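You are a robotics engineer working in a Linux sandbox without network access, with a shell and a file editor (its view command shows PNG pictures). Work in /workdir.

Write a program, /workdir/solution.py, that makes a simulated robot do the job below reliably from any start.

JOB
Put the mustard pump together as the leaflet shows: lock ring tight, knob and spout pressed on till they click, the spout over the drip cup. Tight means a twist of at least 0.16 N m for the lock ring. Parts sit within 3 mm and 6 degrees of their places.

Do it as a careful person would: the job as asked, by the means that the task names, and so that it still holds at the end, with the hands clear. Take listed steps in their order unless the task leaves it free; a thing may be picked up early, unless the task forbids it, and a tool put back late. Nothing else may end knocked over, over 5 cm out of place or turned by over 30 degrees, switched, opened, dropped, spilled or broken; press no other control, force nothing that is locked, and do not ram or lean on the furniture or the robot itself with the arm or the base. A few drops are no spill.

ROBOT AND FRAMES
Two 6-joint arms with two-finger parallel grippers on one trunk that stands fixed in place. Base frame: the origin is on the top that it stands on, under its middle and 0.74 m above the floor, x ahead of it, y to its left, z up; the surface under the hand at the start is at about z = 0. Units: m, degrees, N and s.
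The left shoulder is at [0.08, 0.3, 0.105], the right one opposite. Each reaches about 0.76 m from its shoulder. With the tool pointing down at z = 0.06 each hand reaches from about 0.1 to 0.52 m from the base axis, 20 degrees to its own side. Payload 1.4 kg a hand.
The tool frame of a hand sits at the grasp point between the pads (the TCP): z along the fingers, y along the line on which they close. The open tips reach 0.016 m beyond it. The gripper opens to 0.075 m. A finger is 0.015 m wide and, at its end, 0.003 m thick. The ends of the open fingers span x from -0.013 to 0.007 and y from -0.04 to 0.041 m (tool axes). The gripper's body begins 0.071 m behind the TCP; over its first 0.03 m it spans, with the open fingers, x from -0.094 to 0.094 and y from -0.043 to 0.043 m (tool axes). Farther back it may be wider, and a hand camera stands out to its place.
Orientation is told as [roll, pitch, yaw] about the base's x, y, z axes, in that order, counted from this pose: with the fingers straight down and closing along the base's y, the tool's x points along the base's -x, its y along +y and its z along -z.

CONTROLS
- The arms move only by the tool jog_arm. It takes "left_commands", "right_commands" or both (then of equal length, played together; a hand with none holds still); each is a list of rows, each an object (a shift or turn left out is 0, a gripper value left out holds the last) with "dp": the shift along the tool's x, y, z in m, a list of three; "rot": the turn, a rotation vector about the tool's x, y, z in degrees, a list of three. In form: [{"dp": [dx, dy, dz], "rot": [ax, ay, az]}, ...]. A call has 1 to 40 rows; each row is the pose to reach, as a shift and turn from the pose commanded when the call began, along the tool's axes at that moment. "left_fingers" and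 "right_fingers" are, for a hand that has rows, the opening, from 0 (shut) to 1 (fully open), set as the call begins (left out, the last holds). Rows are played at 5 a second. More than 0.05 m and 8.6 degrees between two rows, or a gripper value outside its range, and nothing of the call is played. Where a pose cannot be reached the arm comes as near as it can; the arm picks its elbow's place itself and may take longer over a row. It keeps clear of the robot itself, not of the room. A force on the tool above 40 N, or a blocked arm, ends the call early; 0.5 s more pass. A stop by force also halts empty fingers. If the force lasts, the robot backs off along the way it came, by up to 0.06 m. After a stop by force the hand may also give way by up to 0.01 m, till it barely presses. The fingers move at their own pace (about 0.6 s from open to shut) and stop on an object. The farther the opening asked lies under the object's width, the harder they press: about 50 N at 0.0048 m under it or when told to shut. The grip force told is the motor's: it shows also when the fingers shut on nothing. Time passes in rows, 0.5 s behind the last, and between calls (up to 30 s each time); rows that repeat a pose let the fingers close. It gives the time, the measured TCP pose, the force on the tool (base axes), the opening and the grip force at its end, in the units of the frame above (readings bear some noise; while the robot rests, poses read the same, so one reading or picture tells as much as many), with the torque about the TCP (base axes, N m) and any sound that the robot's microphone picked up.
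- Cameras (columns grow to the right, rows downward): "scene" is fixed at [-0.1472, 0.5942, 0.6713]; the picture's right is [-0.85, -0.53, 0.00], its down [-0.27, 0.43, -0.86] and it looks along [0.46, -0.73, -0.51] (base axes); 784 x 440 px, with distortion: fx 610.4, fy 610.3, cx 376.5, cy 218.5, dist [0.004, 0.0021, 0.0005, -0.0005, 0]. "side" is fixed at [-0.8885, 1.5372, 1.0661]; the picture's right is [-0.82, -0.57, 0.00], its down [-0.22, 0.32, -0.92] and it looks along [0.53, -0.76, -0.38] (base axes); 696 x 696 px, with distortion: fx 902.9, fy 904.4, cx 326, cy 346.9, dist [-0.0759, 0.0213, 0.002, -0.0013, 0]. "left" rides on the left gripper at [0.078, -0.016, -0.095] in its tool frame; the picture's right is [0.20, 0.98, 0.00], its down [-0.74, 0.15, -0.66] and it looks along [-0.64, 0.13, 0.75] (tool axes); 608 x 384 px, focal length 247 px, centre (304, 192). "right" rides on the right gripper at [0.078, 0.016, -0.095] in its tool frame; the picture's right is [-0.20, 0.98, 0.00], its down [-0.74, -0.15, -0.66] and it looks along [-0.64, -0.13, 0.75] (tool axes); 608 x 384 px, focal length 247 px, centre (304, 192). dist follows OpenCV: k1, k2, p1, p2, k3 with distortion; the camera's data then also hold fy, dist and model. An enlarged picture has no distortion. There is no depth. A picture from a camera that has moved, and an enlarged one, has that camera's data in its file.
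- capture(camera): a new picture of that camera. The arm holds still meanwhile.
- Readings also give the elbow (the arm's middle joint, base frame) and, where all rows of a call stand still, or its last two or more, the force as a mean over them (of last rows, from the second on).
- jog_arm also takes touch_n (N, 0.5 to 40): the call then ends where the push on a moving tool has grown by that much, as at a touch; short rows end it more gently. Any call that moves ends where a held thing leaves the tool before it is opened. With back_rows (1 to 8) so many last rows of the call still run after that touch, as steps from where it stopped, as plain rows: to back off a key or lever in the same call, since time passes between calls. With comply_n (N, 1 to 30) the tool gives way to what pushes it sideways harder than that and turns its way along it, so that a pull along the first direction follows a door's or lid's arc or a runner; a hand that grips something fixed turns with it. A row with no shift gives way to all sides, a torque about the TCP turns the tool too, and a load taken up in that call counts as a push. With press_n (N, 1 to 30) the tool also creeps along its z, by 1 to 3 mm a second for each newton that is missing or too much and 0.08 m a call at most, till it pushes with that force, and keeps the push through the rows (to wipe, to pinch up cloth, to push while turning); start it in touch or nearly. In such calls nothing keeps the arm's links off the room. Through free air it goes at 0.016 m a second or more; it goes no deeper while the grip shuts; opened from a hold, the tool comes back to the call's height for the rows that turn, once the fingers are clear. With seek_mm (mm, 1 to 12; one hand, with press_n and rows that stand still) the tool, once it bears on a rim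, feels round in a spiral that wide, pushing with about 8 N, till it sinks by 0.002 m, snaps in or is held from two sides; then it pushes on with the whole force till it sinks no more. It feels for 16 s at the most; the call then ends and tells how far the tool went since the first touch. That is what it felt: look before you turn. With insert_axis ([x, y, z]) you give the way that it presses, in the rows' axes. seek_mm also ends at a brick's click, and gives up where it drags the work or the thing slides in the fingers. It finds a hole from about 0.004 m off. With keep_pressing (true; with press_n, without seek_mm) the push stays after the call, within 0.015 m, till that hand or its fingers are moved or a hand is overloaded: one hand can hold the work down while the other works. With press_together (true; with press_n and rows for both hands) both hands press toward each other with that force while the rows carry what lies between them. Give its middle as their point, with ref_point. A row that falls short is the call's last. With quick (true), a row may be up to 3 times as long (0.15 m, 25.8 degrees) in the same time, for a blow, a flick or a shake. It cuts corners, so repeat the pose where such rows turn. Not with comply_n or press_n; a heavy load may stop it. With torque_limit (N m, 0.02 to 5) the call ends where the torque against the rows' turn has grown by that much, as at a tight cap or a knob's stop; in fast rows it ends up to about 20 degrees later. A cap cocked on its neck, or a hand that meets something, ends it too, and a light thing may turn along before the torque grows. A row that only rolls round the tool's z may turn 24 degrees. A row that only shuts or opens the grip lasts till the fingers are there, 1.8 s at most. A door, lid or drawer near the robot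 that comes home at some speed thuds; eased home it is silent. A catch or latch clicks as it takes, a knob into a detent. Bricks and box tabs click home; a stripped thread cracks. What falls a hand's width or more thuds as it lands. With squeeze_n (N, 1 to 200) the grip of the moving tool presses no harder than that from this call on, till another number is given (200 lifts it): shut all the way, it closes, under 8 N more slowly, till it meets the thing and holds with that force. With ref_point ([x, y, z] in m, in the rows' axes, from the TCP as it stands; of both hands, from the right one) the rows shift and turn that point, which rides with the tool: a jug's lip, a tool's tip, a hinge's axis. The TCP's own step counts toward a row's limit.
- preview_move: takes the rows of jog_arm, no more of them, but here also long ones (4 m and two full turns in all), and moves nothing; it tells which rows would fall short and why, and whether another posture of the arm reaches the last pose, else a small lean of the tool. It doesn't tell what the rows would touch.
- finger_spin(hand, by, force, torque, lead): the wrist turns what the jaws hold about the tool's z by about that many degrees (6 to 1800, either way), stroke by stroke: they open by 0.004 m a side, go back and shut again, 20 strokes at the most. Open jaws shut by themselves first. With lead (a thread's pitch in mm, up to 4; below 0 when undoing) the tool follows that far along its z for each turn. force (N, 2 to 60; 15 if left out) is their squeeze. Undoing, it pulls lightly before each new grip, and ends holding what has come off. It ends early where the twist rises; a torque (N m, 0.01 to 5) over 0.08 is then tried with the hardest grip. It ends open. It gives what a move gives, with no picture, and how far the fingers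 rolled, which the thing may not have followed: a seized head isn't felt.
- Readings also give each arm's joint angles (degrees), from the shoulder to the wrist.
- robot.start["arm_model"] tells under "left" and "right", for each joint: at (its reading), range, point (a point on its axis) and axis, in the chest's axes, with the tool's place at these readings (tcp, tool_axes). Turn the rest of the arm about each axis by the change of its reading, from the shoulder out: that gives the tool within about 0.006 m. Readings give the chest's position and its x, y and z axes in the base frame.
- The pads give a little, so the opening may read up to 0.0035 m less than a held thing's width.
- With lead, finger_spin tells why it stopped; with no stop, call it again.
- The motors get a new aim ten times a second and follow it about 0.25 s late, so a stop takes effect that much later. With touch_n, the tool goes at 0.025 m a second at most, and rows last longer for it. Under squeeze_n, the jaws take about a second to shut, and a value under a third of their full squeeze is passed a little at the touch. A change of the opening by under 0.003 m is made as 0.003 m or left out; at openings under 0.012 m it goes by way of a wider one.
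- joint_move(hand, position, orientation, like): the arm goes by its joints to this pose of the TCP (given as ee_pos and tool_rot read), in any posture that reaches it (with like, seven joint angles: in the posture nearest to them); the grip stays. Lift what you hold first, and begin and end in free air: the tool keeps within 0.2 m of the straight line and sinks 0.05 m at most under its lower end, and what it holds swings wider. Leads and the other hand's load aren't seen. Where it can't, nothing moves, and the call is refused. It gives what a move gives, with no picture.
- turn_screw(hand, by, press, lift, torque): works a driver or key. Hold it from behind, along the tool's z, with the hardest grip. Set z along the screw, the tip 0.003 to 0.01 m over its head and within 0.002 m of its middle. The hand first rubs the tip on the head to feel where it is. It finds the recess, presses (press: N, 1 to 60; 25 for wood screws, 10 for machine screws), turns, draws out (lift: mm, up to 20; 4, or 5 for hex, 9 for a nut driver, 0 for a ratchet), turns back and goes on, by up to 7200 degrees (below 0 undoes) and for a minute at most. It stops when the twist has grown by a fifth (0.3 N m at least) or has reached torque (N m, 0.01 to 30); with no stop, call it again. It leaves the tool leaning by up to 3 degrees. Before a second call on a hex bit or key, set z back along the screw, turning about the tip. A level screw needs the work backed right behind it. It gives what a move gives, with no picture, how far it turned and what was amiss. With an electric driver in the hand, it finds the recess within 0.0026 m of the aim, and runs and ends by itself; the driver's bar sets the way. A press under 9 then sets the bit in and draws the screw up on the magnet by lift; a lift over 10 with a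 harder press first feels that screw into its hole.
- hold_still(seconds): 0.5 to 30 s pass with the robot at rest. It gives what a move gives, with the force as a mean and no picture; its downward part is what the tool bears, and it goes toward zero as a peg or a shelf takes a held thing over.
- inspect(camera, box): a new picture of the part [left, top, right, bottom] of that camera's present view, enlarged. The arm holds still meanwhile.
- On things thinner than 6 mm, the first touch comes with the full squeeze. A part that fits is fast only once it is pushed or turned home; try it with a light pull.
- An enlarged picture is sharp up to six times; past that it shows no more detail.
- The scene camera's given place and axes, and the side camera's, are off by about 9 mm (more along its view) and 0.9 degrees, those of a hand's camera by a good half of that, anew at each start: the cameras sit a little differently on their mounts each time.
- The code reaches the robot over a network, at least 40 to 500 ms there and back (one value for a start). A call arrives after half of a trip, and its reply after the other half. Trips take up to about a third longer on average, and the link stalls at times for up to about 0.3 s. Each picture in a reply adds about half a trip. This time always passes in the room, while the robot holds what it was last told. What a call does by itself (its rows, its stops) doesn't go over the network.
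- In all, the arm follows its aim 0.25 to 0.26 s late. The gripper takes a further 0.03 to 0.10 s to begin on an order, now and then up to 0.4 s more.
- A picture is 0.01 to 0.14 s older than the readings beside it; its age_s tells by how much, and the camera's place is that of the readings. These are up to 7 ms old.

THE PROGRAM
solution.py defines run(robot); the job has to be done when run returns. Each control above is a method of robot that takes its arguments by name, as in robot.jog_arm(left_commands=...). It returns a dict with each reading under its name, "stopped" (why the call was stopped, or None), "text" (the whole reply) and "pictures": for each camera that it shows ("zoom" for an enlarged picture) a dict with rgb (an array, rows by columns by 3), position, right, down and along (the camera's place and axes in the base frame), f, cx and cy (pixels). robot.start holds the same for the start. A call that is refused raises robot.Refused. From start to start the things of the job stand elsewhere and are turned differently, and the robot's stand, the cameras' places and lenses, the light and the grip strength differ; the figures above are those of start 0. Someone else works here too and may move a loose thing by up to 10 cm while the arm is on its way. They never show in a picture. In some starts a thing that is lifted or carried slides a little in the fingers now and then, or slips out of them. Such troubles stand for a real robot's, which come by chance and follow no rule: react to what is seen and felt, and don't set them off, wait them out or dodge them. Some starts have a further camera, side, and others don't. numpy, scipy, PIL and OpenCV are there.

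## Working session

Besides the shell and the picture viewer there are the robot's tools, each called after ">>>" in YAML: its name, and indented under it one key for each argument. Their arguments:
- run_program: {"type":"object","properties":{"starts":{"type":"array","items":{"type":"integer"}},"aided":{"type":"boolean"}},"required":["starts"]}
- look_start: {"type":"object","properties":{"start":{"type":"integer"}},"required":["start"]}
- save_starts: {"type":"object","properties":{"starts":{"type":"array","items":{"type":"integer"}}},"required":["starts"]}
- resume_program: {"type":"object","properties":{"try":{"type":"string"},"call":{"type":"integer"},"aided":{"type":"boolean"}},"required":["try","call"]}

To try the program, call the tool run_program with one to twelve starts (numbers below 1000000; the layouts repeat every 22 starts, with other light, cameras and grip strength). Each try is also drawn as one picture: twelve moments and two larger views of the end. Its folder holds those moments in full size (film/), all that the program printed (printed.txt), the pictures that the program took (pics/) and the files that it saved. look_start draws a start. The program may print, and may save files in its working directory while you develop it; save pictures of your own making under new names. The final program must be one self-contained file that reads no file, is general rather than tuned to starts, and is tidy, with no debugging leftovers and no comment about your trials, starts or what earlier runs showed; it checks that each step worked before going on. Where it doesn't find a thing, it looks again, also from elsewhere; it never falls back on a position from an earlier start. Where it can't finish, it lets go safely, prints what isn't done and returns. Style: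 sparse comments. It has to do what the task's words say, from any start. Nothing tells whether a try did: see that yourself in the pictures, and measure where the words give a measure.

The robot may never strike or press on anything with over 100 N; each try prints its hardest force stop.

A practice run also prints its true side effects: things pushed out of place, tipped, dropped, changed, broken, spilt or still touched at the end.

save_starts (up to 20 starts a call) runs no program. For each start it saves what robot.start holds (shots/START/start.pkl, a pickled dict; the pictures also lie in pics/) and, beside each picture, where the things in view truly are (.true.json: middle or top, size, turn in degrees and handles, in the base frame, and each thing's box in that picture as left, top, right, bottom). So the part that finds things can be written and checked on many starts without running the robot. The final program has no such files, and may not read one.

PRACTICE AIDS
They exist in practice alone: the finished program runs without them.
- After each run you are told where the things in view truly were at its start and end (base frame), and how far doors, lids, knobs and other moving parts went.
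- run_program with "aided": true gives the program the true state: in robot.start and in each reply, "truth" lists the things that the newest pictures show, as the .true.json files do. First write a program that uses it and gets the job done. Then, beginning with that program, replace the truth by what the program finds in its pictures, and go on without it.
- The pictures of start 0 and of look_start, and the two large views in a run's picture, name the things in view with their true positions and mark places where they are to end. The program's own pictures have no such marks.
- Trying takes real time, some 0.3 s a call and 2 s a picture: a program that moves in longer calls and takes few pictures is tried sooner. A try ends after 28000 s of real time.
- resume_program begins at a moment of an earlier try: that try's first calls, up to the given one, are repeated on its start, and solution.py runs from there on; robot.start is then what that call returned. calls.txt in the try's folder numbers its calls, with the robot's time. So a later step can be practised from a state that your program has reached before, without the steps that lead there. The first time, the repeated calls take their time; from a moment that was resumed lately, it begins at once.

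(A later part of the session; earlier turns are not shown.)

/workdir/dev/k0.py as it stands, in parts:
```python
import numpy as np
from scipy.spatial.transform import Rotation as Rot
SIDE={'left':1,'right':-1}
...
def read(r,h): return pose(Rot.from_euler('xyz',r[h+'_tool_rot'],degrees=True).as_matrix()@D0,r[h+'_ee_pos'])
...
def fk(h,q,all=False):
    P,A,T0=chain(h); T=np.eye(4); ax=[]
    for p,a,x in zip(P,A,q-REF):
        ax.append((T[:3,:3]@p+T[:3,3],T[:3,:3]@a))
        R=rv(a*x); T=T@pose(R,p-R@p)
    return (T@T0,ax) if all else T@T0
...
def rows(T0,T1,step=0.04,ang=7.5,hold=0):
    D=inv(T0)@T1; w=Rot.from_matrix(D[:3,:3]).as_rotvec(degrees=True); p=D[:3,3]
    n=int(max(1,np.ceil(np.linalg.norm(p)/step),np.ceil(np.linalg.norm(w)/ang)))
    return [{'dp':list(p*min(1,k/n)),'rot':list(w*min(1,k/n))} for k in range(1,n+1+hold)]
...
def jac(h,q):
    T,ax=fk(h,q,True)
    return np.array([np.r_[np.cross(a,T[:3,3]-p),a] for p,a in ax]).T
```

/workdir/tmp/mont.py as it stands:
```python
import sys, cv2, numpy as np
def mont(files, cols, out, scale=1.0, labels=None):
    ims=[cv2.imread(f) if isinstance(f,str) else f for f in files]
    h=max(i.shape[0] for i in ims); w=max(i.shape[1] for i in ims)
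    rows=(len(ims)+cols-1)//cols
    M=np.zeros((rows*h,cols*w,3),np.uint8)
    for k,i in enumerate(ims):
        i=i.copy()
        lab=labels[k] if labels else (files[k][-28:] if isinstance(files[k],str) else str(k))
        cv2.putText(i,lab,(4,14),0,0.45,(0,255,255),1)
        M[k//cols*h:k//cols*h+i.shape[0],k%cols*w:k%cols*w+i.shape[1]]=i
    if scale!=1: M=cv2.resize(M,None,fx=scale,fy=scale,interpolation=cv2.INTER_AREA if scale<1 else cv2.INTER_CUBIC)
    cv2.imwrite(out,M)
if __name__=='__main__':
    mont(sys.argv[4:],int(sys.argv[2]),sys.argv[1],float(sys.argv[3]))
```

View /workdir/tmp/a.png

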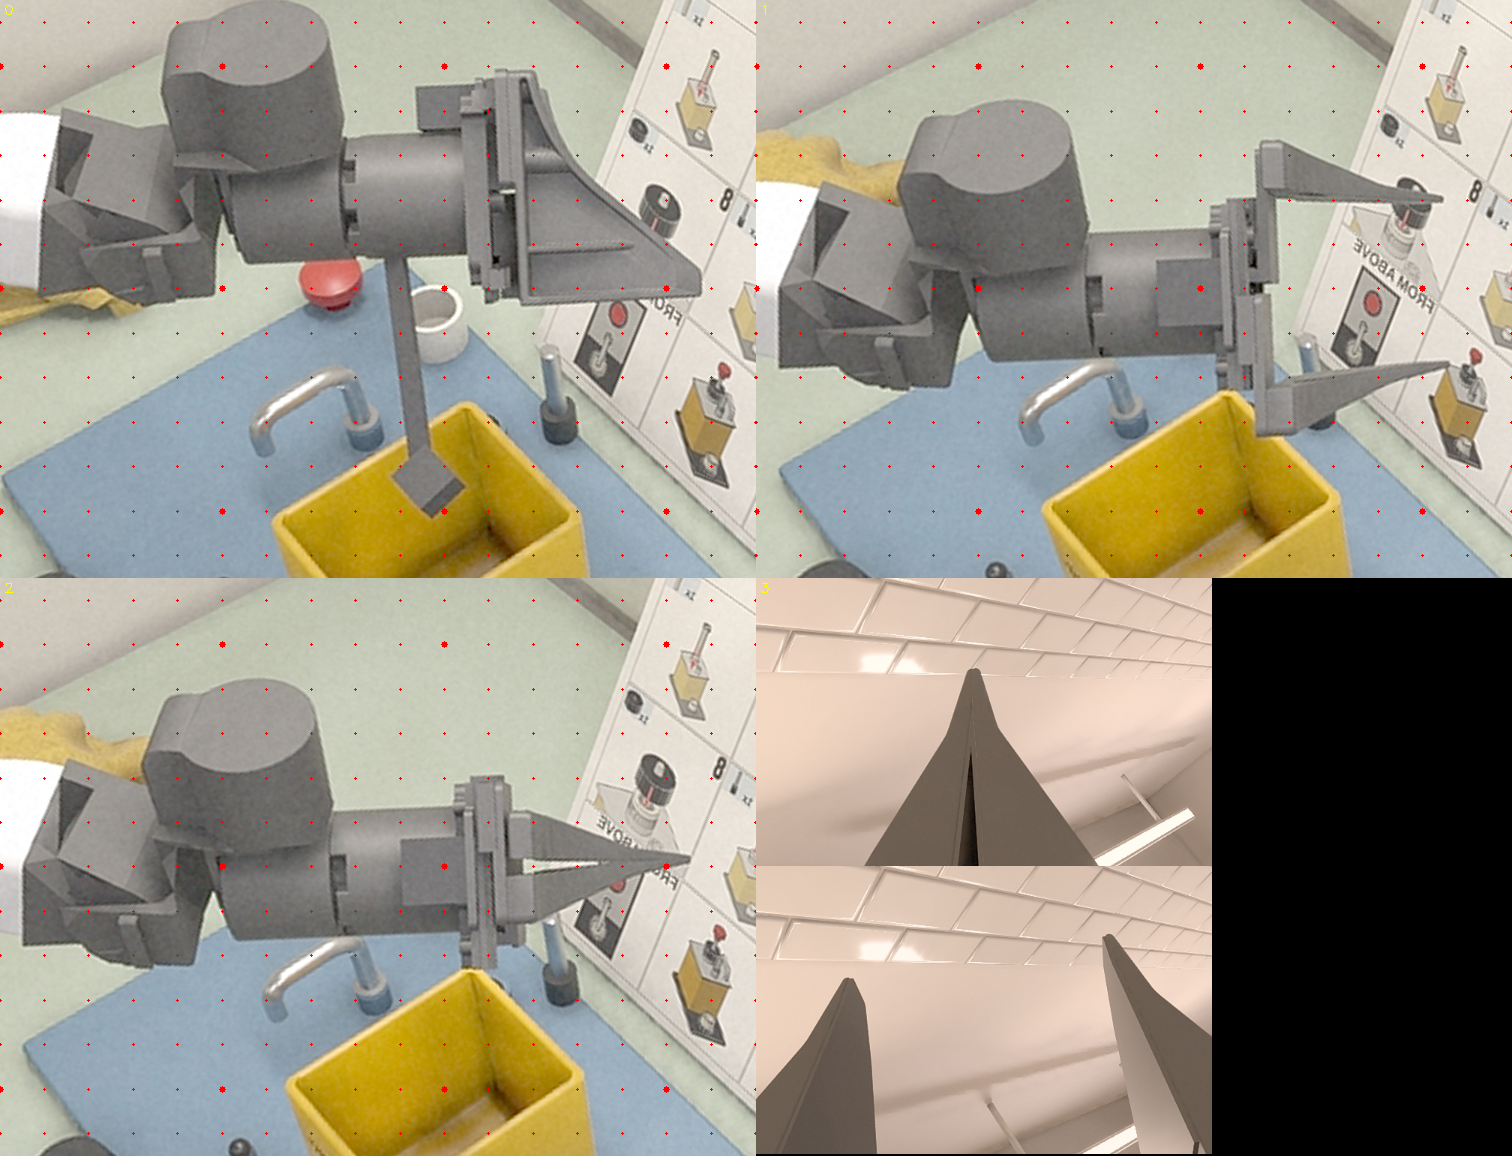

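```bash
cd /workdir
mkdir -p src; cat > src/a_geom.py <<'E'
"""Puts the mustard pump together: cup, lid, barrel, ball, spring, plunger, lock ring, knob, spout.

The cameras and the arms' joints are calibrated on the drying board and the well. The parts are
found by colour and fitted by their outlines. Grips and paths are planned against a model of the room.
"""
import cv2
import numpy as np
from scipy.ndimage import gaussian_filter1d, maximum_filter, maximum_filter1d
from scipy.optimize import least_squares
from scipy.spatial.transform import Rotation

MM = 1e-3
DEG = np.pi / 180
EX, EY, EZ = np.eye(3)


class Failed(Exception):
    """A step did not work."""


# ---------------------------------------------------------------- poses

def unit(v):
    return v / (np.linalg.norm(v, axis=-1, keepdims=True) + 1e-12)


def length(v):
    return np.linalg.norm(v, axis=-1)


def pose(R=np.eye(3), p=(0, 0, 0)):
    R, p = np.asarray(R), np.asarray(p)
    T = np.zeros(np.broadcast_shapes(R.shape[:-2], p.shape[:-1]) + (4, 4))
    T[..., :3, :3], T[..., :3, 3], T[..., 3, 3] = R, p, 1
    return T


def shift(p):
    return pose(p=p)


def turn(axis, angle):
    K = np.cross(np.eye(3), np.asarray(axis, float))
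    a = np.asarray(angle, float)[..., None, None]
    return pose(np.eye(3) + np.sin(a) * K + (1 - np.cos(a)) * K @ K)


def inv(T):
    R = np.swapaxes(T[..., :3, :3], -1, -2)
    return pose(R, -(R @ T[..., :3, 3:])[..., 0])


def apply(T, X):
    return X @ np.swapaxes(T[..., :3, :3], -1, -2) + T[..., None, :3, 3]


def twist(v):
    return pose(Rotation.from_rotvec(np.array(v[3:], float)).as_matrix(), v[:3])


def untwist(T):
    return np.r_[T[:3, 3], Rotation.from_matrix(T[:3, :3]).as_rotvec()]


def adjoint(T):
    R = T[:3, :3]
    return np.block([[R, np.cross(np.eye(3), T[:3, 3]) @ R], [np.zeros((3, 3)), R]])


def about(point, T):
    return shift(point) @ T @ shift(-np.asarray(point))


def swing(a, b):
    """The least rotation that takes direction a to direction b."""
    axis = np.cross(a, b)
    return turn(unit(axis) if length(axis) > 1e-9 else EX, np.arctan2(length(axis), a @ b))


def lean(T):
    return np.arccos(np.clip(T[..., 2, 2], -1, 1))


def heading(T):
    return np.arctan2(T[..., 1, 0] - T[..., 0, 1], T[..., 0, 0] + T[..., 1, 1])


def wrap(a):
    return (a + np.pi) % (2 * np.pi) - np.pi


def spread(mm, deg, frame=np.eye(4)):
    """Covariance of a pose in its own axes, from deviations along the axes in which it is `frame`."""
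    s = np.r_[np.ones(3) * mm * MM, np.ones(3) * deg * DEG]
    A = np.kron(np.eye(2), frame[:3, :3].T)
    return A @ np.diag(s ** 2) @ A.T


# ---------------------------------------------------------------- shapes

class Shape:
    """A rigid thing made of tubes and convex blocks, with its edges. Sizes are given in mm."""

    def __init__(self):
        self.tubes, self.blocks, self.rims, self.corners = [], [], [], []

    def rim(self, stuff, centre, tangent, radius, middle, half_arc, crease):
        """Samples of a rounded edge whose normals lie within half_arc of middle."""
        one = np.ones((len(centre), 1))
        self.rims.append(np.hstack([centre, tangent * one, middle * one,
                                    one * [radius, np.cos(half_arc), crease, STUFFS.index(stuff)]]))

    def tube(self, stuff, r, z0, z1, bore=0, at=(0, 0, 0), axis=EZ, bevel=(0.4, 0.4), creases="", ends="bt"):
        T = shift(np.array(at) * MM) @ swing(EZ, unit(np.array(axis, float)))
        r, z0, z1, bore, low, high = np.array([r, z0, z1, bore, *bevel]) * MM
        self.tubes.append((inv(T), r, z0, z1, bore, max(low, high), stuff))
        self.corners.append(apply(T, np.array([[x, y, z] for x in (-r, r) for y in (-r, r) for z in (z0, z1)])))
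        R = T[:3, :3]
        a = np.linspace(0, 2 * np.pi, int(np.clip(r / MM * 3, 24, 64)), endpoint=False)
        out, along = np.c_[np.cos(a), np.sin(a), 0 * a], np.c_[-np.sin(a), np.cos(a), 0 * a]
        for end, z, up, b in (("b", z0, -1, low), ("t", z1, 1, high)):
            if end in ends:
                self.rim(stuff, apply(T, out * (r - b) + EZ * (z - up * b)), along @ R.T, b,
                         unit(out + up * EZ) @ R.T, np.pi / 4, end in creases)
                if bore:
                    b = 0.4 * MM
                    self.rim(stuff, apply(T, out * (bore + b) + EZ * (z - up * b)), along @ R.T, b,
                             unit(up * EZ - out) @ R.T, np.pi / 4, end.upper() in creases)
        n = int((z1 - z0 - low - high) / (2 * MM) + 0.5)
        if n > 0:
            z = np.linspace(z0 + low, z1 - high, 2 * n + 1)[1::2]
            self.rim(stuff, apply(T, np.outer(z, EZ)), R[:, 2], r, R[:, 0], np.pi, False)
        return self

    def block(self, stuff, points):
        points = np.array(points, float) * MM
        planes = np.unique(ConvexHull(points).equations.round(7), axis=0)
        self.blocks.append((planes, 0.0, stuff))
        self.corners.append(points)
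        return self

    def box(self, stuff, lo, hi, bevel=0.4, upright=None, creases=False, step=3, edges=True, solid=True):
        """upright is the radius of the four standing edges, where it differs from bevel."""
        lo, hi, b = np.array(lo) * MM, np.array(hi) * MM, bevel * MM
        u = b if upright is None else upright * MM
        if solid:
            self.blocks.append((np.vstack([np.c_[np.eye(3), -hi], np.c_[-np.eye(3), lo]]), max(b, u), stuff))
            self.corners.append(np.array([lo, hi]))
        for k in range(3 if edges else 0):
            rho, gap = (u, b) if k == 2 else (b, u)
            n = max(int((hi[k] - lo[k] - 2 * gap) / (step * MM)), 1)
            for si in (-1, 1):
                for sj in (-1, 1):
                    side = np.insert([si, sj], k, 0)
                    c = np.tile((lo + hi) / 2 + side * ((hi - lo) / 2 - rho), (n, 1))
                    c[:, k] = np.linspace(lo[k] + gap, hi[k] - gap, 2 * n + 1)[1::2]
                    self.rim(stuff, c, np.eye(3)[k], rho, unit(side), np.pi / 4, creases)
        return self

    def done(self):
        corners = np.vstack(self.corners)
        self.lo, self.hi = corners.min(0), corners.max(0)
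        self.centre, self.radius = (self.lo + self.hi) / 2, length(self.hi - self.lo) / 2
        self.edges = np.vstack(self.rims) if self.rims else np.zeros((0, 13))
        return self

    def distances(self, X):
        for T, r, z0, z1, bore, bevel, stuff in self.tubes:
            Y = X @ T[:3, :3].T + T[:3, 3]
            rho = np.hypot(Y[..., 0], Y[..., 1])
            a = np.maximum(rho - r, bore - rho) if bore else rho - r
            b = np.maximum(z0 - Y[..., 2], Y[..., 2] - z1)
            yield stuff, np.hypot(np.maximum(a, 0), np.maximum(b, 0)) + np.minimum(np.maximum(a, b), 0)
        for planes, bevel, stuff in self.blocks:
            d = X @ planes[:, :3].T + planes[:, 3]
            yield stuff, (length(np.maximum(d, 0)) + np.minimum(d.max(-1), 0) if bevel else d.max(-1))

    def distance(self, X):
        return np.min([d for stuff, d in self.distances(X)], axis=0)

    def hides(self, X, eye, grow=0.0):
        """Whether the shape lies between each point of X and the eye."""
        hidden = np.zeros(len(X), bool)
        ray = eye - X
        t = np.clip(((self.centre - X) * ray).sum(1) / (ray * ray).sum(1), 0, 1)
        near = length(X + t[:, None] * ray - self.centre) < self.radius + grow
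        if not near.any():
            return hidden
        X, ray = X[near], ray[near]
        hit = np.zeros(len(X), bool)
        for planes, bevel, stuff in self.blocks:
            d = planes[:, :3] @ X.T + planes[:, 3:] + 0.3 * bevel + 0.2 * MM - grow
            rate = planes[:, :3] @ ray.T + 1e-12
            t = -d / rate
            hit |= np.where(rate < 0, t, 0).max(0).clip(0) < np.where(rate > 0, t, 1).min(0).clip(None, 1)
        for T, r, z0, z1, bore, bevel, stuff in self.tubes:
            Y, v, m = apply(T, X), ray @ T[:3, :3].T + 1e-12, 0.3 * bevel + 0.2 * MM - grow
            ta, tb = (z0 + m - Y[:, 2]) / v[:, 2], (z1 - m - Y[:, 2]) / v[:, 2]
            vv = v[:, 0] ** 2 + v[:, 1] ** 2
            mid = -(Y[:, 0] * v[:, 0] + Y[:, 1] * v[:, 1]) / vv
            miss = Y[:, 0] ** 2 + Y[:, 1] ** 2 - mid ** 2 * vv
            half = np.sqrt(np.maximum((r - m) ** 2 - miss, 0) / vv)
            t0 = np.maximum(np.minimum(ta, tb), mid - half).clip(0)
            t1 = np.minimum(np.maximum(ta, tb), mid + half).clip(None, 1)
            inner = np.sqrt(np.maximum((bore + m) ** 2 - miss, 0) / vv) if bore else 0
            hit |= (t0 < t1) & ((t0 < mid - inner) | (t1 > mid + inner))
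        hidden[near] = hit
        return hidden

    def outline(self, eye, most=400):
        """Points of the visible outline and creases, with their outward directions and their stuff."""
        E = self.edges
        c, t, m, rho, arc = E[:, :3], E[:, 3:6], E[:, 6:9], E[:, 9:10], E[:, 10]
        v = eye - c
        v -= t * (v * t).sum(1, keepdims=True)
        s = np.minimum(rho / (length(v)[:, None] + 1e-9), 0.9)
        v = unit(v)
        side = np.cross(t, v)
        found = []
        for sign in (1, -1):
            n = sign * side * np.sqrt(1 - s * s) + v * s
            found.append(np.c_[c + rho * n, n, E[:, 12]][(n * m).sum(1) >= arc - 1e-9])
        crease = (E[:, 11] > 0) & ((m * v).sum(1) > 0.78)
        found.append(np.c_[c + rho * m, side, -np.ones(len(c))][crease])
        P = np.vstack(found)
        if len(P) > most:
            P = P[np.linspace(0, len(P) - 1, most).astype(int)]
        P = P[~self.hides(P[:, :3] + 0.3 * MM * P[:, 3:6] * (P[:, 6:] >= 0), eye)]
        return P[:, :3], P[:, 3:6], P[:, 6].astype(int)


def clearance(things, X, radius, limit=0.05):
    """For each set of balls X[k], the least gap to the things, which are (shape, pose) pairs."""
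    gap = np.full(X.shape[:-1], limit)
    reach = np.broadcast_to(radius, gap.shape)
    for shape, T in things:
        Y = (X - T[:3, 3]) @ T[:3, :3]
        near = (np.maximum(shape.lo - Y, Y - shape.hi).max(-1) < reach + limit)
        if near.any():
            gap[near] = np.minimum(gap[near], shape.distance(Y[near]) - reach[near])
    return gap.min(-1)
E
sed -i 's/^from scipy.spatial.transform import Rotation/from scipy.spatial import ConvexHull\nfrom scipy.spatial.transform import Rotation/' src/a_geom.py
cat > src/c_arm.py <<'E'


# ---------------------------------------------------------------- the arms

SIDE = {"left": 1, "right": -1}
DOWN = pose(np.diag([-1.0, 1, -1]))
UPPER_ARM, FOREARM, ELBOW_KINK = 0.264, np.hypot(0.245, 0.06), np.arctan2(0.06, 0.245)
WRIST = np.array([-0.044, 0, -0.1662])
LIMITS = np.array([[-148, -88, 2, -88, 2, -118], [173, 118, 175, 88, 178, 118]]) * DEG


def links(hand, q):
    """The frames at the shoulder, the elbow, the two wrist joints and the tool."""
    s, q = SIDE[hand], np.moveaxis(q, -1, 0)
    shoulder = shift([0.06, 0.3 * s, 0.105]) @ turn(EZ, -s * q[0]) @ shift([0.02, 0, 0]) @ turn(EY, q[1])
    elbow = shoulder @ shift([0, 0, UPPER_ARM]) @ turn(EY, q[2] - np.pi / 2)
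    pitch = elbow @ shift([0.245, 0, 0.06]) @ turn(EY, q[3] - np.pi / 2)
    yaw = pitch @ shift([0, 0, -0.074]) @ turn(EX, s * (q[4] - np.pi / 2))
    return shoulder, elbow, pitch, yaw, yaw @ turn(EZ, s * q[5]) @ DOWN @ shift(-WRIST)


def forward(hand, q):
    return links(hand, q)[-1]


def inverse(hand, T):
    """Joint angles for tool poses, and how much reach is left."""
    s = SIDE[hand]
    x, y, z = (T[..., :3, k] for k in range(3))
    W = T[..., :3, :3] @ WRIST + T[..., :3, 3] - [0.06, 0.3 * s, 0.105]
    az = np.arctan2(W[..., 1], W[..., 0])
    c, n = np.cos(az), np.sin(az)
    tilt = np.arctan2(z[..., 0] * c + z[..., 1] * n, -z[..., 2])
    axis = np.stack([c * np.cos(tilt), n * np.cos(tilt), np.sin(tilt)], -1)
    r = np.hypot(W[..., 0], W[..., 1]) - 0.02 - 0.074 * np.sin(tilt)
    h = W[..., 2] + 0.074 * np.cos(tilt)
    d = np.hypot(r, h)
    q1 = np.arctan2(r, h) - np.arccos(np.clip((UPPER_ARM ** 2 + d * d - FOREARM ** 2) / (2 * UPPER_ARM * d), -1, 1))
    q2 = np.arccos(np.clip((d * d - UPPER_ARM ** 2 - FOREARM ** 2) / (2 * UPPER_ARM * FOREARM), -1, 1)) + ELBOW_KINK
    q4 = np.pi / 2 + s * np.arcsin(np.clip(z[..., 1] * c - z[..., 0] * n, -1, 1))
    q5 = s * np.arctan2(-(y * axis).sum(-1), -(x * axis).sum(-1))
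    return np.stack([-s * az, q1, q2, np.pi - tilt - q1 - q2, q4, q5], -1), UPPER_ARM + FOREARM - d


def jacobian(hand, q, point):
    """How a point of the tool and the tool's axes move with each joint, in base axes."""
    T = forward(hand, q + np.vstack([np.zeros(6), np.eye(6) * 1e-5]))
    X = T[:, :3, :3] @ point + T[:, :3, 3]
    w = Rotation.from_matrix(T[1:, :3, :3] @ T[0, :3, :3].T).as_rotvec()
    return np.hstack([X[1:] - X[0], w]).T / 1e-5


def weight_torques(hand, q):
    """The arm's own weight about each joint."""
    shoulder, elbow, pitch, yaw, tool = links(hand, q)
    masses = [(1.3, shoulder, [0, 0, 0.13]), (1.0, elbow, [0.12, 0, 0.03]), (0.45, pitch, [0, 0, -0.04]),
              (0.4, yaw, [0, 0, 0]), (0.7, tool, [-0.035, 0, -0.1])]
    s = SIDE[hand]
    joints = [(shoulder, EY), (elbow, EY), (pitch, EY), (yaw, s * EX)]
    out = np.zeros(np.shape(q))
    for k, (F, axis) in enumerate(joints):
        moment = sum(m * (G[..., :3, :3] @ c + G[..., :3, 3] - F[..., :3, 3]) for m, G, c in masses[k:])
        out[..., k + 1] = (np.cross(moment, -9.81 * EZ) * (F[..., :3, :3] @ axis)).sum(-1)
    return out
E
cat > dev/t3.py <<'E'
import sys; sys.path.insert(0,'/workdir/dev')
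import k0
exec(open('src/a_geom.py').read()); exec(open('src/c_arm.py').read())
q=np.radians([20,10,80,60,70,30])
for h in SIDE:
    print(abs(forward(h,q)-k0.fk(h,q)).max(), np.degrees(inverse(h,forward(h,q))[0]), weight_torques(h,q), abs(jacobian(h,q,np.zeros(3))-k0.jac(h,q)).max())
import pickle
for s in (0,1,3,4,5,7,8,9,10,11,13,14,15,17,19):
    d=pickle.load(open(f'shots/{s}/start.pkl','rb')); import json
    t={x['name']:x for x in json.load(open(f'shots/{s}/pics/000_scene.true.json'))['things']}
    b=np.array(t['valve ball']['centre'])*[1,1,0]+[.085,.115,.012]
    out=[]
    for c in ('scene','right','left'):
        p=d['pictures'][c]
        def col(P):
            P=np.array(P); D=P-p['position']; z=D@p['along']; u=(p['cx']+p['f']*D@p['right']/z).astype(int); v=(p['cy']+p['f']*D@p['down']/z).astype(int)
            ok=(u>0)&(v>0)&(u<p['rgb'].shape[1])&(v<p['rgb'].shape[0]*(1 if c=='scene' else .4))&(z>0)
            return np.median(p['rgb'][v[ok],u[ok]],0).astype(int) if ok.sum()>20 else None
        r=np.random.default_rng(0).uniform(-1,1,(2000,3))
        out+=[c[0],col(b+r*[.13,.28,0]),col(np.r_[b+[-.21,0,-.012]+r*[.04,.4,0],b+[0,.36,-.012]+r*[.2,.04,0]])]
    print(s,*out)
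E
python3 dev/t3.py
```

```text
2.220446049250313e-16 [20. 10. 80. 60. 70. 30.] [0.         6.98673587 5.55205775 0.64951025 0.15979788 0.        ] 1.7345265508478258e-06
2.220446049250313e-16 [20. 10. 80. 60. 70. 30.] [0.         6.98673587 5.55205775 0.64951025 0.15979788 0.        ] 1.7345265508478258e-06
0 s [81 81 65] [147 131  97] r [59 54 49] [153 153 123] l None [131 129 102]
1 s [74 78 73] [132 129 118] r [71 72 60] [154 152 124] l [70 84 98] [129 129 110]
3 s [ 99 107 102] [164 168 148] r [105  96  99] None l [106 126 143] [152 154 131]
4 s [73 85 90] [125 128 113] r [ 80  94 111] [124 125 104] l None [156 166 143]
5 s [103 113 115] [186 180 149] r [108 128 137] [160 162 126] l None [162 166 134]
7 s [83 92 84] [154 153 124] r [83 71 55] None l [105 105  98] [148 149 122]
8 s [106 106  87] [170 163 128] r [68 72 63] [142 148 121] l [133 120 109] [187 185 153]
9 s [79 83 87] [130 127 105] r [79 75 70] None l None [173 168 138]
10 s [76 87 89] [138 140 119] r [76 73 63] None l None [139 142 118]
11 s [80 83 73] [148 149 125] r [77 81 72] [144 145 114] l [100  92  82] [153 148 116]
13 s [ 95 108 105] [168 168 142] r None [158 164 143] l [100 123 136] [172 178 154]
14 s [76 85 77] [143 142 132] r [74 74 61] None l [106 116 113] [164 173 149]
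15 s [ 87 102 107] [158 163 141] r [ 88 101 112] [141 143 116] l None [157 168 147]
17 s [105 109 109] [181 173 137] r [78 65 46] None l [ 92 106 110] [151 146 119]
19 s [76 83 76] [136 138 112] r [62 66 66] [138 135 106] l [59 72 81] [131 132 108]
```

```bash
cd /workdir; cat > src/b_parts.py <<'E'


# ---------------------------------------------------------------- the things

STUFFS = ["white", "black", "red", "yellow", "blue", "steel", "other"]


def make_board():
    s = Shape().box("blue", (-150, -300, 0), (150, 300, 12), bevel=2, upright=4, step=8)
    return s.done()


def make_well():
    s = Shape().box("yellow", (-67, -57, 8), (67, 57, 130), bevel=2, upright=6, step=4)
    s.box("black", (-145, -65, 0), (75, 65, 8), bevel=2, upright=4, step=5)
    return s.done()


BOARD, WELL = make_board(), make_well()
E
cat > src/d_hand.py <<'E'


FINGER_SIDE = np.array([(6, 16), (-7, 16), (-11, 13), (-50, -36), (-70, -53), (-95, -62), (-95, -70), (6, -70)], float)


def finger_thickness(z):
    return np.interp(z, [-70, -62, 2, 16], [30, 22, 5, 3])


def make_finger(side):
    s = Shape()
    for part in ([(6, 16), (-7, 16), (-11, 13), (-20, 2), (6, 2)], [(6, 2), (-20, 2), (-70, -62), (6, -62)],
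                 [(6, -58), (-95, -58), (-95, -72), (6, -72)]):
        s.block("other", [(x, side * y, z) for x, z in part for y in (0, finger_thickness(z))])
    return s.done()


def finger_points():
    """Points on one finger: x, y from its pad, z, and the room that each should keep."""
    out = []
    for z in (16, 12, 7, 2, -4, -11, -19, -28, -38, -48, -58, -66):
        back = np.interp(z, FINGER_SIDE[5::-1, 1], FINGER_SIDE[5::-1, 0])
        for x in np.linspace(6, back, int((6 - back) / (6 + (16 - z) * 0.14)) + 2):
            out += [(x, y, z, 0.6 + (16 - z) * 0.05) for y in (0, finger_thickness(z))]
    return np.array(out) * MM


FINGERS = {side: make_finger(side) for side in (1, -1)}
FINGER_POINTS = finger_points()
PALM = Shape().box("other", (-95, -46, -92), (7, 46, -66), edges=False).done()
BODY_BALLS = np.array(
    [(x, y, -79, 18) for x in (-84, -58, -32, -6) for y in (-33, -11, 11, 33)]
    + [(-82, 0, -102, 22)] + [(-44, 0, z, 38) for z in (-110, -140, -170)]
    + [(x, 0, -119 + 0.1 * x, 14) for x in (0, 20, 40, 60)] + [(85, 0, -105, 24)], float) * MM
BASES = [(Shape().box("other", (-50, -100, 0), (50, 100, 15), edges=False).tube("other", 55, 0, 140, ends="").done(),
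          shift([0.06, 0.3 * s, 0])) for s in (1, -1)]
MAST = Shape().tube("other", 52, 0, 70, ends="").tube("other", 35, 0, 700, axis=(-0.3, 0, 1), ends="").done()
TABLE = Shape().box("other", (-500, -1500, -100), (1200, 1500, 0), edges=False).done()


def finger_balls(gap):
    P = np.vstack([FINGER_POINTS + [0, gap / 2, 0, 0]] * 2)
    P[len(FINGER_POINTS):, 1] *= -1
    return P


def hand_balls(hand, gap):
    body = BODY_BALLS.copy()
    body[-5:, 1] = -SIDE[hand] * np.linspace(0.004, 0.017, 5)
    return np.vstack([finger_balls(gap), body])


def arm_balls(hand, q):
    shoulder, elbow, pitch, yaw, tool = links(hand, q)
    X = [apply(shoulder, np.array([[0, 0, z] for z in (0.14, 0.2, 0.26)])),
         apply(elbow, np.array([[x, 0, 0.06] for x in (0.03, 0.09, 0.15, 0.2)])),
         apply(pitch, np.array([[0, 0, 0], [0.05, 0, -0.074], [0.075, 0, -0.074]]))]
    return np.concatenate(X, -2), np.array([0.05, 0.055, 0.06, 0.06, 0.05, 0.045, 0.045, 0.052, 0.045, 0.045])
E
cat > src/e_see.py <<'E'


# ---------------------------------------------------------------- pictures

def ramp(x, a, b):
    return np.clip((x - a) / (b - a), 0, 1)


def likeness(F, stuff):
    """How much balanced colours (log brightness, red/green, blue/green) look like a stuff."""
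    L, a, b = F[..., 0], F[..., 1], F[..., 2]
    if stuff == "yellow":
        return ramp(b, -0.35, -0.6) * ramp(a, 0.75, 0.55)
    if stuff == "red":
        return ramp(a, 0.3, 0.55) * ramp(b, -0.45, -0.25)
    if stuff == "blue":
        return ramp(b - a, 0.12, 0.3)
    if stuff == "black":
        return ramp(L, -0.45, -0.8) * ramp(np.hypot(a, b), 0.35, 0.2)
    if stuff == "white":
        return ramp(L, -0.8, -0.5) * ramp(np.hypot(a, b), 0.25, 0.15)
    return np.ones_like(L)


class Picture:
    def __init__(self, data, T=None, blockers=()):
        axes = np.array([data["right"], data["down"], data["along"]], float).T
        self.told = pose(Rotation.from_matrix(axes).as_matrix(), np.array(data["position"], float))
        self.T = self.told if T is None else T
        self.f, self.c = data["f"], np.array([data["cx"], data["cy"]]) - 0.5
        self.size = np.array(data["rgb"].shape[1::-1])
        self.blockers = list(blockers)
        self.levels = [data["rgb"].astype(np.float32)]
        for _ in range(3):
            self.levels.append(cv2.pyrDown(self.levels[-1]))
        self.grey = np.array([5.0, 0.08, -0.08], np.float32)

    def project(self, X):
        Y = apply(inv(self.T), X.reshape(-1, 3)).reshape(X.shape)
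        z = np.maximum(Y[..., 2], 1e-3)
        return Y[..., :2] / z[..., None] * self.f + self.c, z

    def inside(self, u, border=2):
        return ((u > border) & (u < self.size - 1 - border)).all(-1)

    def sees(self, X, things=()):
        ok = self.inside(self.project(X)[0])
        for shape, T, grow in [(s, self.T @ B, 2 * MM) for s, B in self.blockers] + [(s, T, 0.5 * MM) for s, T in things]:
            if ok.any():
                B = inv(T)
                ok[ok] = ~shape.hides(apply(B, X[ok]), apply(B, self.T[None, :3, 3])[0], grow)
        return ok

    def rgb_at(self, u, level=0):
        flat = (u.reshape(-1, 2) / 2 ** level).astype(np.float32)
        grid = np.resize(flat, (len(flat) // 1000 + 1, 1000, 2)) if len(flat) else np.zeros((1, 1, 2), np.float32)
        out = cv2.remap(self.levels[level], grid, None, cv2.INTER_LINEAR, borderMode=cv2.BORDER_REPLICATE)
        return out.reshape(-1, 3)[:len(flat)].reshape(u.shape[:-1] + (3,))

    def colour(self, rgb):
        c = np.log(rgb + 10)
        return np.stack([c.mean(-1), c[..., 0] - c[..., 1], c[..., 2] - c[..., 1]], -1) - self.grey

    def scan(self, u, n, stuff, reach):
        """Edge strength along the normals n through u. Gives strengths, their offsets and the step."""
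        step = max(1.0, reach / 20)
        level = int(np.clip(np.log2(step) + 0.3, 0, 3))
        half = int(reach / step) + 4
        s = np.arange(-half, half + 1) * step
        line = u[:, None] + n[:, None] * s[:, None]
        side = n[:, None, ::-1] * [1.5 * step, -1.5 * step]
        taps = [gaussian_filter1d(self.rgb_at(line + k * side, level), 0.6, axis=1) for k in (-1, 0, 1)]
        mean = sum(taps) / 3
        scale = gaussian_filter1d(mean, 2, axis=1) + 15
        weigh = lambda d: np.hypot(length(d / scale), 2 * length(d / scale - (d / scale).mean(-1, keepdims=True)))
        g = weigh(np.gradient(mean, axis=1))
        across = np.maximum(g - 0.7 * weigh((taps[2] - taps[0]) / 3) - 0.008, 0)
        before, after = np.roll(g, 1, 1), np.roll(g, -1, 1)
        strength = across / (across + 0.04) * (g >= before) * (g > after) * self.inside(line)
        strength[:, :3] = strength[:, -3:] = 0
        inner = self.colour(np.roll(mean, 2, 1))
        for k in np.unique(stuff[stuff >= 0]):
            strength[stuff == k] *= 0.1 + 0.9 * likeness(inner[stuff == k], STUFFS[k])
        fine = np.clip(0.5 * (before - after) / (before - 2 * g + after - 1e-9), -0.5, 0.5)
        return strength, s + fine * step, step


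def outline_in(pic, shape, T, things, most):
    """A shape's outline in a picture: pixels, normals, stuff, and the normal shift per twist of the shape."""
    B = inv(T) @ pic.T
    X, N, stuff = shape.outline(B[:3, 3], most)
    ok = pic.sees(apply(T, X), things)
    X, N, stuff = X[ok], N[ok], stuff[ok]
    Y = (X - B[:3, 3]) @ B[:3, :3]
    n = unit((N @ B[:3, :3])[:, :2])
    plane = np.c_[n, -(n * Y[:, :2]).sum(1) / Y[:, 2]] * pic.f / Y[:, 2:] @ B[:3, :3].T
    return Y[:, :2] / Y[:, 2:] * pic.f + pic.c, n, stuff, np.c_[plane, np.cross(X, plane)]


class Fit:
    def __init__(self, T, info, score, count):
        self.T, self.info, self.score, self.count = T, info, score, count


def search_pose(shape, T, pics, cov, things, rng):
    """The twist within cov under which the outline meets the most edges."""
    rows = []
    for pic in pics:
        u, n, stuff, J = outline_in(pic, shape, T, things, max(500 // len(pics), 120))
        if len(u) > 5:
            reach = np.clip(3 * np.sqrt(np.percentile(((J @ cov) * J).sum(1), 80)), 4, 200)
            strength, s, step = pic.scan(u, n, stuff, reach)
            rows.append((strength, J / step))
    if not rows:
        return np.zeros(6)
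    width = max(r[0].shape[1] for r in rows) + 2
    E = np.vstack([np.pad(e, ((0, 0), ((width - e.shape[1]) // 2,) * 2)) for e, J in rows]).astype(np.float32)
    J = np.vstack([J for e, J in rows])
    root = np.linalg.cholesky(cov + 1e-14 * np.eye(6))
    J, base = (J @ root).astype(np.float32), np.arange(len(E))[:, None] * width
    offsets = np.abs(np.arange(width)[:, None] - np.arange(width))
    z = rng.normal(size=(2500, 6)) * 1.1
    for blur in (2.5, 1.8, 1.3, 1.0, 0.8):
        table = (E[:, None, :] * np.exp(-0.5 * (offsets / blur) ** 2).astype(np.float32)).max(2).ravel()
        at = np.clip(J @ z.T.astype(np.float32) + width / 2, 0, width - 1).astype(np.int32)
        score = table[base + at].mean(0) - 0.004 * (z * z).sum(1)
        best = z[np.argsort(-score)[:30]]
        jitter = np.linalg.cholesky(np.linalg.inv(J.T @ J / len(J) / (0.35 * blur) ** 2 + np.eye(6) * 8))
        z = np.vstack([best, np.repeat(best, 30, 0) + rng.normal(size=(900, 6)) @ jitter.T])
    return root @ best[0]


def fit_pose(shape, T0, pics, cov, things=(), start=None, searches=2, slack=0.3 * MM):
    """Fits a shape's outline to the edges in the pictures. T0 and cov are what is known beforehand."""
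    T, rng = T0 if start is None else start, np.random.default_rng(0)
    for k in range(searches):
        T = T @ twist(search_pose(shape, T, pics, cov * 0.12 ** k, things, rng))
    prior = np.linalg.inv(cov + 1e-14 * np.eye(6))
    info, score, count = np.zeros((6, 6)), 0.0, 0
    for wide in (2.5, 1.5, 1.0):
        rows = []
        for pic in pics:
            u, n, stuff, J = outline_in(pic, shape, T, things, 500)
            if len(u) > 5:
                tol = np.hypot(0.6, slack * np.median(length(J[:, :3])))
                strength, s, step = pic.scan(u, n, stuff, 3 * tol * wide)
                k = (strength * np.exp(-0.5 * (s / tol / wide / 1.5) ** 2)).argmax(1)[:, None]
                rows.append((J / tol, np.take_along_axis(s, k, 1)[:, 0] / tol, np.take_along_axis(strength, k, 1)[:, 0]))
        if not rows:
            return Fit(T0, np.zeros((6, 6)), 0.0, 0)
        J, e, strength = (np.concatenate(x) for x in zip(*rows))
        d, off = np.zeros(6), untwist(inv(T0) @ T)
        for _ in range(5):
            w = strength / (1 + ((e - J @ d) / wide) ** 2) ** 2 * 0.5
            info = (J.T * w) @ J
            d = np.linalg.solve(info + prior, (J.T * w) @ e - prior @ off)
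        T = T @ twist(d)
        score, count = np.mean(np.minimum(strength * 1.6, 1) * np.exp(-0.5 * (e - J @ d) ** 2)), len(e)
    return Fit(T, info, score, count)
E
cat > dev/lib.py <<'E'
import glob,sys,pickle,json,os,time
sys.path.insert(0,'/workdir/tmp')
from mont import mont
for _f in sorted(glob.glob('/workdir/src/*.py')): exec(compile(open(_f).read(),_f,'exec'))
np.set_printoptions(precision=2,suppress=True,linewidth=170)
def draw(pic,items,things=(),gamma=.8,scale=1,crop=None,pad=25):
    im=(255*(pic.levels[0][...,::-1]/255)**gamma).astype(np.uint8).copy()
    o=np.zeros(2); us=[outline_in(pic,s,T,things,700) for s,T in items]
    if crop:
        U=np.vstack([u[0] for u in us])
        if len(U)<3: return np.zeros((crop,crop,3),np.uint8)
        c=(U.min(0)+U.max(0))/2; h=(U.max(0)-U.min(0)).max()/2+pad; scale=crop/2/h; o=c-h
    size=(crop,crop) if crop else tuple((pic.size*scale).astype(int))
    im=cv2.warpAffine(im,np.array([[scale,0,-o[0]*scale],[0,scale,-o[1]*scale]]),size,flags=cv2.INTER_CUBIC)
    for u,n,st,J in us:
        for p,s in zip((u-o)*scale,st): cv2.circle(im,(int(round(p[0])),int(round(p[1]))),1 if scale>1.5 else 0,(0,255,0) if s>=0 else (255,0,255),-1)
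    return im
def fmt(T): 
    return '[%6.1f %6.1f %6.1f] yaw %6.1f lean %4.1f'%(*(T[:3,3]*1e3),heading(T)/DEG,lean(T)/DEG)
E
cat > solution.py <<'E'
exec(open('/workdir/dev/lib.py').read())
def run(robot):
    r=robot.start; rng=np.random.default_rng(0)
    rd=lambda r,h: pose(Rotation.from_euler('xyz',r[h+'_tool_rot'],degrees=True).as_matrix(),r[h+'_ee_pos'])@DOWN
    tr={x['name']:x for x in r['truth']}
    B=np.array(tr['valve ball']['centre'])*[1,1,0]+[.085,.115,0]
    things=[(TABLE,np.eye(4)),(MAST,np.eye(4)),(BOARD,shift(B)),(WELL,shift(B+[0,0,.012])),(Shape().box('other',(0,-210,0),(200,210,270)).done(),shift(B+[.19,0,0]))]+BASES
    names=['drip cup','pump lid','pump barrel','valve ball','pump spring','pump plunger','lock ring','pump knob','pump spout']
    blob={n:(Shape().tube('other',max(tr[n]['size'][:2])*550,0,tr[n]['foot_top_z'][1]*1e3).done(),shift(np.array(tr[n]['centre'])*[1,1,0])) for n in names}
    things+=list(blob.values())+[(Shape().box('other',(-150,-120,0),(150,120,110)).done(),shift(B+[-.03,-.5,0])),(Shape().box('other',(-200,-120,0),(150,120,55)).done(),shift(B+[.05,.5,0]))]
    Q={h:inverse(h,rd(r,h))[0] for h in SIDE}; M={h:inv(rd(r,h))@Picture(r['pictures'][h]).T for h in SIDE}
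    def free(h,q):
        b=hand_balls(h,.075); X,rad=arm_balls(h,q)
        return np.minimum(clearance(things,apply(forward(h,q),b[:,:3]),b[:,3]),clearance(things[:5]+things[7:],X,rad))
    def play(h,q1):
        nonlocal r
        n=int(np.degrees(abs(q1-Q[h]).sum())/7.5)+2; qs=list(np.linspace(Q[h],q1,n))[1:]+[q1]*4
        for i in range(0,len(qs),40):
            E=[untwist(inv(forward(h,Q[h]))@forward(h,q)) for q in qs[i:i+40]]; Q[h]=qs[i:i+40][-1]
            r=robot.jog_arm(**{h+'_commands':[{'dp':list(e[:3]),'rot':list(e[3:]/DEG)} for e in E]})
            if r['stopped']: print(r['stopped'])
    def go(h,q):
        up=lambda q:np.r_[q[0],-20*DEG,85*DEG,55*DEG,q[4:]]
        if free(h,np.linspace(Q[h],q,30))[3:].min()>.02: return play(h,q)
        for x in (up(Q[h]),up(q),q): play(h,x)
    park=lambda h: np.radians([-50,-20,95,65,90,0])
    for h in SIDE: go(h,park(h))
    log=[]
    for h,ns in (('right',['drip cup','valve ball','pump plunger','lock ring','pump knob','pump spout','well']),('left',['pump lid','pump barrel','pump spring','well'])):
        q=rng.uniform(np.radians([-60,-40,40,10,40,-105]),np.radians([90,85,150,84,140,105]),(400000,6)); C=forward(h,q)@M[h]; todo=[]
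        for n in ns:
            P=np.array(tr[n]['centre']) if n!='well' else B+[-.02,0,.08]
            Y=((P-C[:,:3,3])[:,None]@C[:,:3,:3])[:,0]; u=Y[:,:2]/Y[:,2:]; d=length(Y)
            big=n in('well',)
            ok=(Y[:,2]>0)&(abs(u[:,0])<.5)&(u[:,1]>-.55)&(u[:,1]<-.3)&(d<(.42 if big else .3))&(d>(.3 if big else .15))
            i=np.flatnonzero(ok)[:1500]; i=i[free(h,q[i])>.025]
            i=[k for k in i[:200] if big or not any(s.hides(apply(inv(T),P[None]+[[0,0,0],[0,0,-.008]]),apply(inv(T),C[k][None,:3,3])[0],.006).any() for s,T in things[3:] if s is not blob[n][0])]
            i=[k for k in i if free(h,np.linspace(np.r_[q[k][0],-20*DEG,85*DEG,55*DEG,q[k][4:]],q[k],15)).min()>.02]
            if not i: print('no view',n); continue
            v=unit(C[i,:3,3]-P); ch=[np.argmin(v[:,2])]
            for _ in range(3 if big else 2): ch.append(np.argmin((v@v[ch].T).max(1)))
            todo+=[(n,P,q[i[c]]) for c in ch]
        for n,P,x in sorted(todo,key=lambda t:t[2][0]):
            go(h,x); w=robot.capture(camera=h)['pictures'][h]; p=Picture(w); u,z=p.project(P)
            rad=(np.linalg.norm(tr[n]['size'])/2+.022 if n!='well' else .14)*247/z
            zz=robot.inspect(camera=h,box=[int(x) for x in np.clip(np.r_[u-rad,u+rad],0,[608,384]*2)])['pictures']['zoom']
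            log.append((h,n,{k:v for k,v in r.items() if k!='pictures'},w,zz))
        go(h,park(h))
    log.append(('scene','all',r,robot.inspect(camera='scene',box=[0,0,784,440])['pictures']['zoom'],None))
    pickle.dump((log,tr),open('log.pkl','wb'))
E
python3 -c "exec(open('solution.py').read())"
```

```text
(no output)
```

>>> run_program:
  starts: [4,8]
  aided: true

```text
start 4: the program ran to its end; ended at 324 s after 121 calls; force stops 0; side effects: none; picture: runs/011_start4/film.png
truly, at the start (base frame, m): drip cup middle [0.307, -0.457, 0.028], turned 60.0 degrees; pump lid middle [0.311, 0.02, 0.029], turned 90.0 degrees; pump barrel middle [0.178, -0.083, 0.076], turned 45.0 degrees; valve ball middle [0.24, -0.32, 0.03], turned 90.0 degrees; pump spring middle [0.34, -0.08, 0.057], turned -90.0 degrees; pump plunger middle [0.462, -0.361, 0.052], turned 38.0 degrees; lock ring middle [0.232, -0.462, 0.024], turned 103.0 degrees; pump knob middle [0.381, -0.589, 0.016], turned -144.0 degrees; pump spout middle [0.316, -0.314, 0.021], turned -76.0 degrees; red napkin middle [0.431, 0.276, 0.018], its own corners [[0.449, 0.269, 0.008], [0.483, 0.195, 0.01], [0.409, 0.161, 0.001], [0.329, 0.378, 0.001]], 33% lying open; yellow t-shirt middle [0.291, -0.682, 0.032], its own corners (two of the hem, then the upper outer ends) [[0.295, -0.761, 0.001], [0.287, -0.689, 0.001], [0.389, -0.633, 0.001], [0.214, -0.737, 0.001]], the middle of its top edge [0.313, -0.598, 0.005], 21% lying open; blue peg tin middle [0.22, 0.34, 0.015], turned -90.0 degrees; clothes peg middle [0.21, 0.245, 0.006], turned -90.0 degrees; green fry carton middle [0.32, 0.54, 0.012], turned -90.0 degrees; red fry carton middle [0.16, 0.54, 0.012], turned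 -90.0 degrees; mustard well middle [0.29, -0.205, 0.077], turned -90.0 degrees
truly, at the end (base frame, m): drip cup middle [0.307, -0.457, 0.028], turned 60.0 degrees; pump lid middle [0.311, 0.02, 0.029], turned 90.0 degrees; pump barrel middle [0.178, -0.083, 0.076], turned 45.0 degrees; valve ball middle [0.24, -0.32, 0.03], turned 90.0 degrees; pump spring middle [0.34, -0.08, 0.057], turned -90.0 degrees; pump plunger middle [0.462, -0.361, 0.052], turned 38.0 degrees; lock ring middle [0.232, -0.462, 0.024], turned 103.0 degrees; pump knob middle [0.381, -0.589, 0.016], turned -144.0 degrees; pump spout middle [0.316, -0.314, 0.021], turned -76.0 degrees; red fry carton middle [0.16, 0.54, 0.012], turned -90.0 degrees; green fry carton middle [0.32, 0.54, 0.012], turned -90.0 degrees; pizza box lid flap middle [0.235, 0.625, 0.002], turned to 0.0 degrees (shut 90.0, open 0.0); yellow t-shirt middle [0.291, -0.682, 0.032], its own corners (two of the hem, then the upper outer ends) [[0.295, -0.761, 0.001], [0.287, -0.689, 0.001], [0.389, -0.633, 0.001], [0.214, -0.737, 0.001]], the middle of its top edge [0.313, -0.598, 0.005], 21% lying open; blue peg tin middle [0.22, 0.34, 0.015], turned -90.0 degrees; pizza box lid middle [0.235, 0.738, 0.002], turned to 0.0 degrees (shut 90.0, open 0.0); pizza box right lid wing middle [0.127, 0.735, 0.002], turned to 0.0 degrees (shut 90.0, open 0.0)
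truly, parts that move: pizza box lid flap turns from 90 (shut) to 0 (open) degrees: 0 at the start, 0 to 0 on the way, 0 at the end; pizza box lid turns from 90 (shut) to 0 (open) degrees: 0 at the start, 0 to 0 on the way, 0 at the end; pizza box right lid wing turns from 90 (shut) to 0 (open) degrees: 0 at the start, 0 to 0 on the way, 0 at the end; pizza box left lid wing turns from 90 (shut) to 0 (open) degrees: 0 at the start, 0 to 0 on the way, 0 at the end
no view pump knob

start 8: the program ran to its end; ended at 350 s after 136 calls; force stops 0; side effects: none; picture: runs/011_start8/film.png
truly, at the start (base frame, m): drip cup middle [0.5, -0.253, 0.028], turned 50.0 degrees; pump lid middle [0.474, 0.06, 0.029], turned 174.0 degrees; pump barrel middle [0.244, -0.065, 0.076], turned -144.0 degrees; valve ball middle [0.29, -0.32, 0.03], turned 90.0 degrees; pump spring middle [0.39, -0.08, 0.057], turned -90.0 degrees; pump plunger middle [0.506, -0.386, 0.052], turned 144.0 degrees; lock ring middle [0.24, -0.385, 0.024], turned 164.0 degrees; pump knob middle [0.467, -0.467, 0.028], turned -142.0 degrees; pump spout middle [0.361, -0.442, 0.021], turned -105.0 degrees; red napkin middle [0.481, 0.276, 0.018], its own corners [[0.499, 0.269, 0.008], [0.533, 0.195, 0.01], [0.459, 0.161, 0.001], [0.379, 0.378, 0.001]], 33% lying open; blue peg tin middle [0.27, 0.34, 0.015], turned -90.0 degrees; clothes peg middle [0.26, 0.245, 0.006], turned -90.0 degrees; mustard well middle [0.34, -0.207, 0.077], turned -89.0 degrees; blue drying board middle [0.375, -0.205, 0.019], turned -90.0 degrees; green fry carton middle [0.37, 0.54, 0.012], turned -90.0 degrees; yellow t-shirt middle [0.341, -0.682, 0.032], its own corners (two of the hem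, then the upper outer ends) [[0.345, -0.761, 0.001], [0.337, -0.689, 0.001], [0.439, -0.633, 0.001], [0.264, -0.737, 0.001]], the middle of its top edge [0.363, -0.598, 0.005], 21% lying open
truly, at the end (base frame, m): drip cup middle [0.5, -0.253, 0.028], turned 50.0 degrees; pump lid middle [0.474, 0.06, 0.029], turned 174.0 degrees; pump barrel middle [0.244, -0.065, 0.076], turned -144.0 degrees; valve ball middle [0.29, -0.32, 0.03], turned 90.0 degrees; pump spring middle [0.39, -0.08, 0.057], turned -90.0 degrees; pump plunger middle [0.506, -0.386, 0.052], turned 144.0 degrees; lock ring middle [0.277, -0.431, 0.024], turned 169.0 degrees; pump knob middle [0.467, -0.467, 0.028], turned -142.0 degrees; pump spout middle [0.361, -0.442, 0.021], turned -105.0 degrees; red fry carton middle [0.21, 0.54, 0.012], turned -90.0 degrees; green fry carton middle [0.37, 0.54, 0.012], turned -90.0 degrees; pizza box lid flap middle [0.285, 0.625, 0.002], turned to 0.0 degrees (shut 90.0, open 0.0); blue peg tin middle [0.27, 0.34, 0.015], turned -90.0 degrees; yellow t-shirt middle [0.341, -0.682, 0.032], its own corners (two of the hem, then the upper outer ends) [[0.345, -0.761, 0.001], [0.337, -0.689, 0.001], [0.439, -0.633, 0.001], [0.264, -0.737, 0.001]], the middle of its top edge [0.363, -0.598, 0.005], 21% lying open; clothes peg middle [0.26, 0.245, 0.006], turned -90.0 degrees; mustard well middle [0.34, -0.207, 0.077], turned -89.0 degrees
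truly, parts that move: pizza box lid flap turns from 90 (shut) to 0 (open) degrees: 0 at the start, 0 to 0 on the way, 0 at the end; pizza box right lid wing turns from 90 (shut) to 0 (open) degrees: 0 at the start, 0 to 0 on the way, 0 at the end
```

```bash
cd /workdir; ls runs; cat > dev/t4.py <<'E'
exec(open('/workdir/dev/lib.py').read())
for k,d in enumerate(sys.argv[1:]):
    log,tr=pickle.load(open(d+'/log.pkl','rb'))
    L=sorted([(n,i,z) for i,(h,n,r,w,z) in enumerate(log) if z],key=lambda x:x[:2])
    mont([z['rgb'][::-1,::-1,::-1] for n,i,z in L],6,f'tmp/a{k}.png',.43,[f'{i} {n}' for n,i,z in L])
E
python3 dev/t4.py runs/011* runs/012*
```

```text
002_start1
004_start19
005_start19
006_start14
007_start14
008_start3
009_start3
010_start3
011_start4
011_start8Traceback (most recent call last):
  File "/workdir/dev/t4.py", line 3, in <module>
    log,tr=pickle.load(open(d+'/log.pkl','rb'))
                       ~~~~^^^^^^^^^^^^^^^^^^^
FileNotFoundError: [Errno 2] No such file or directory: 'runs/012*/log.pkl'
```

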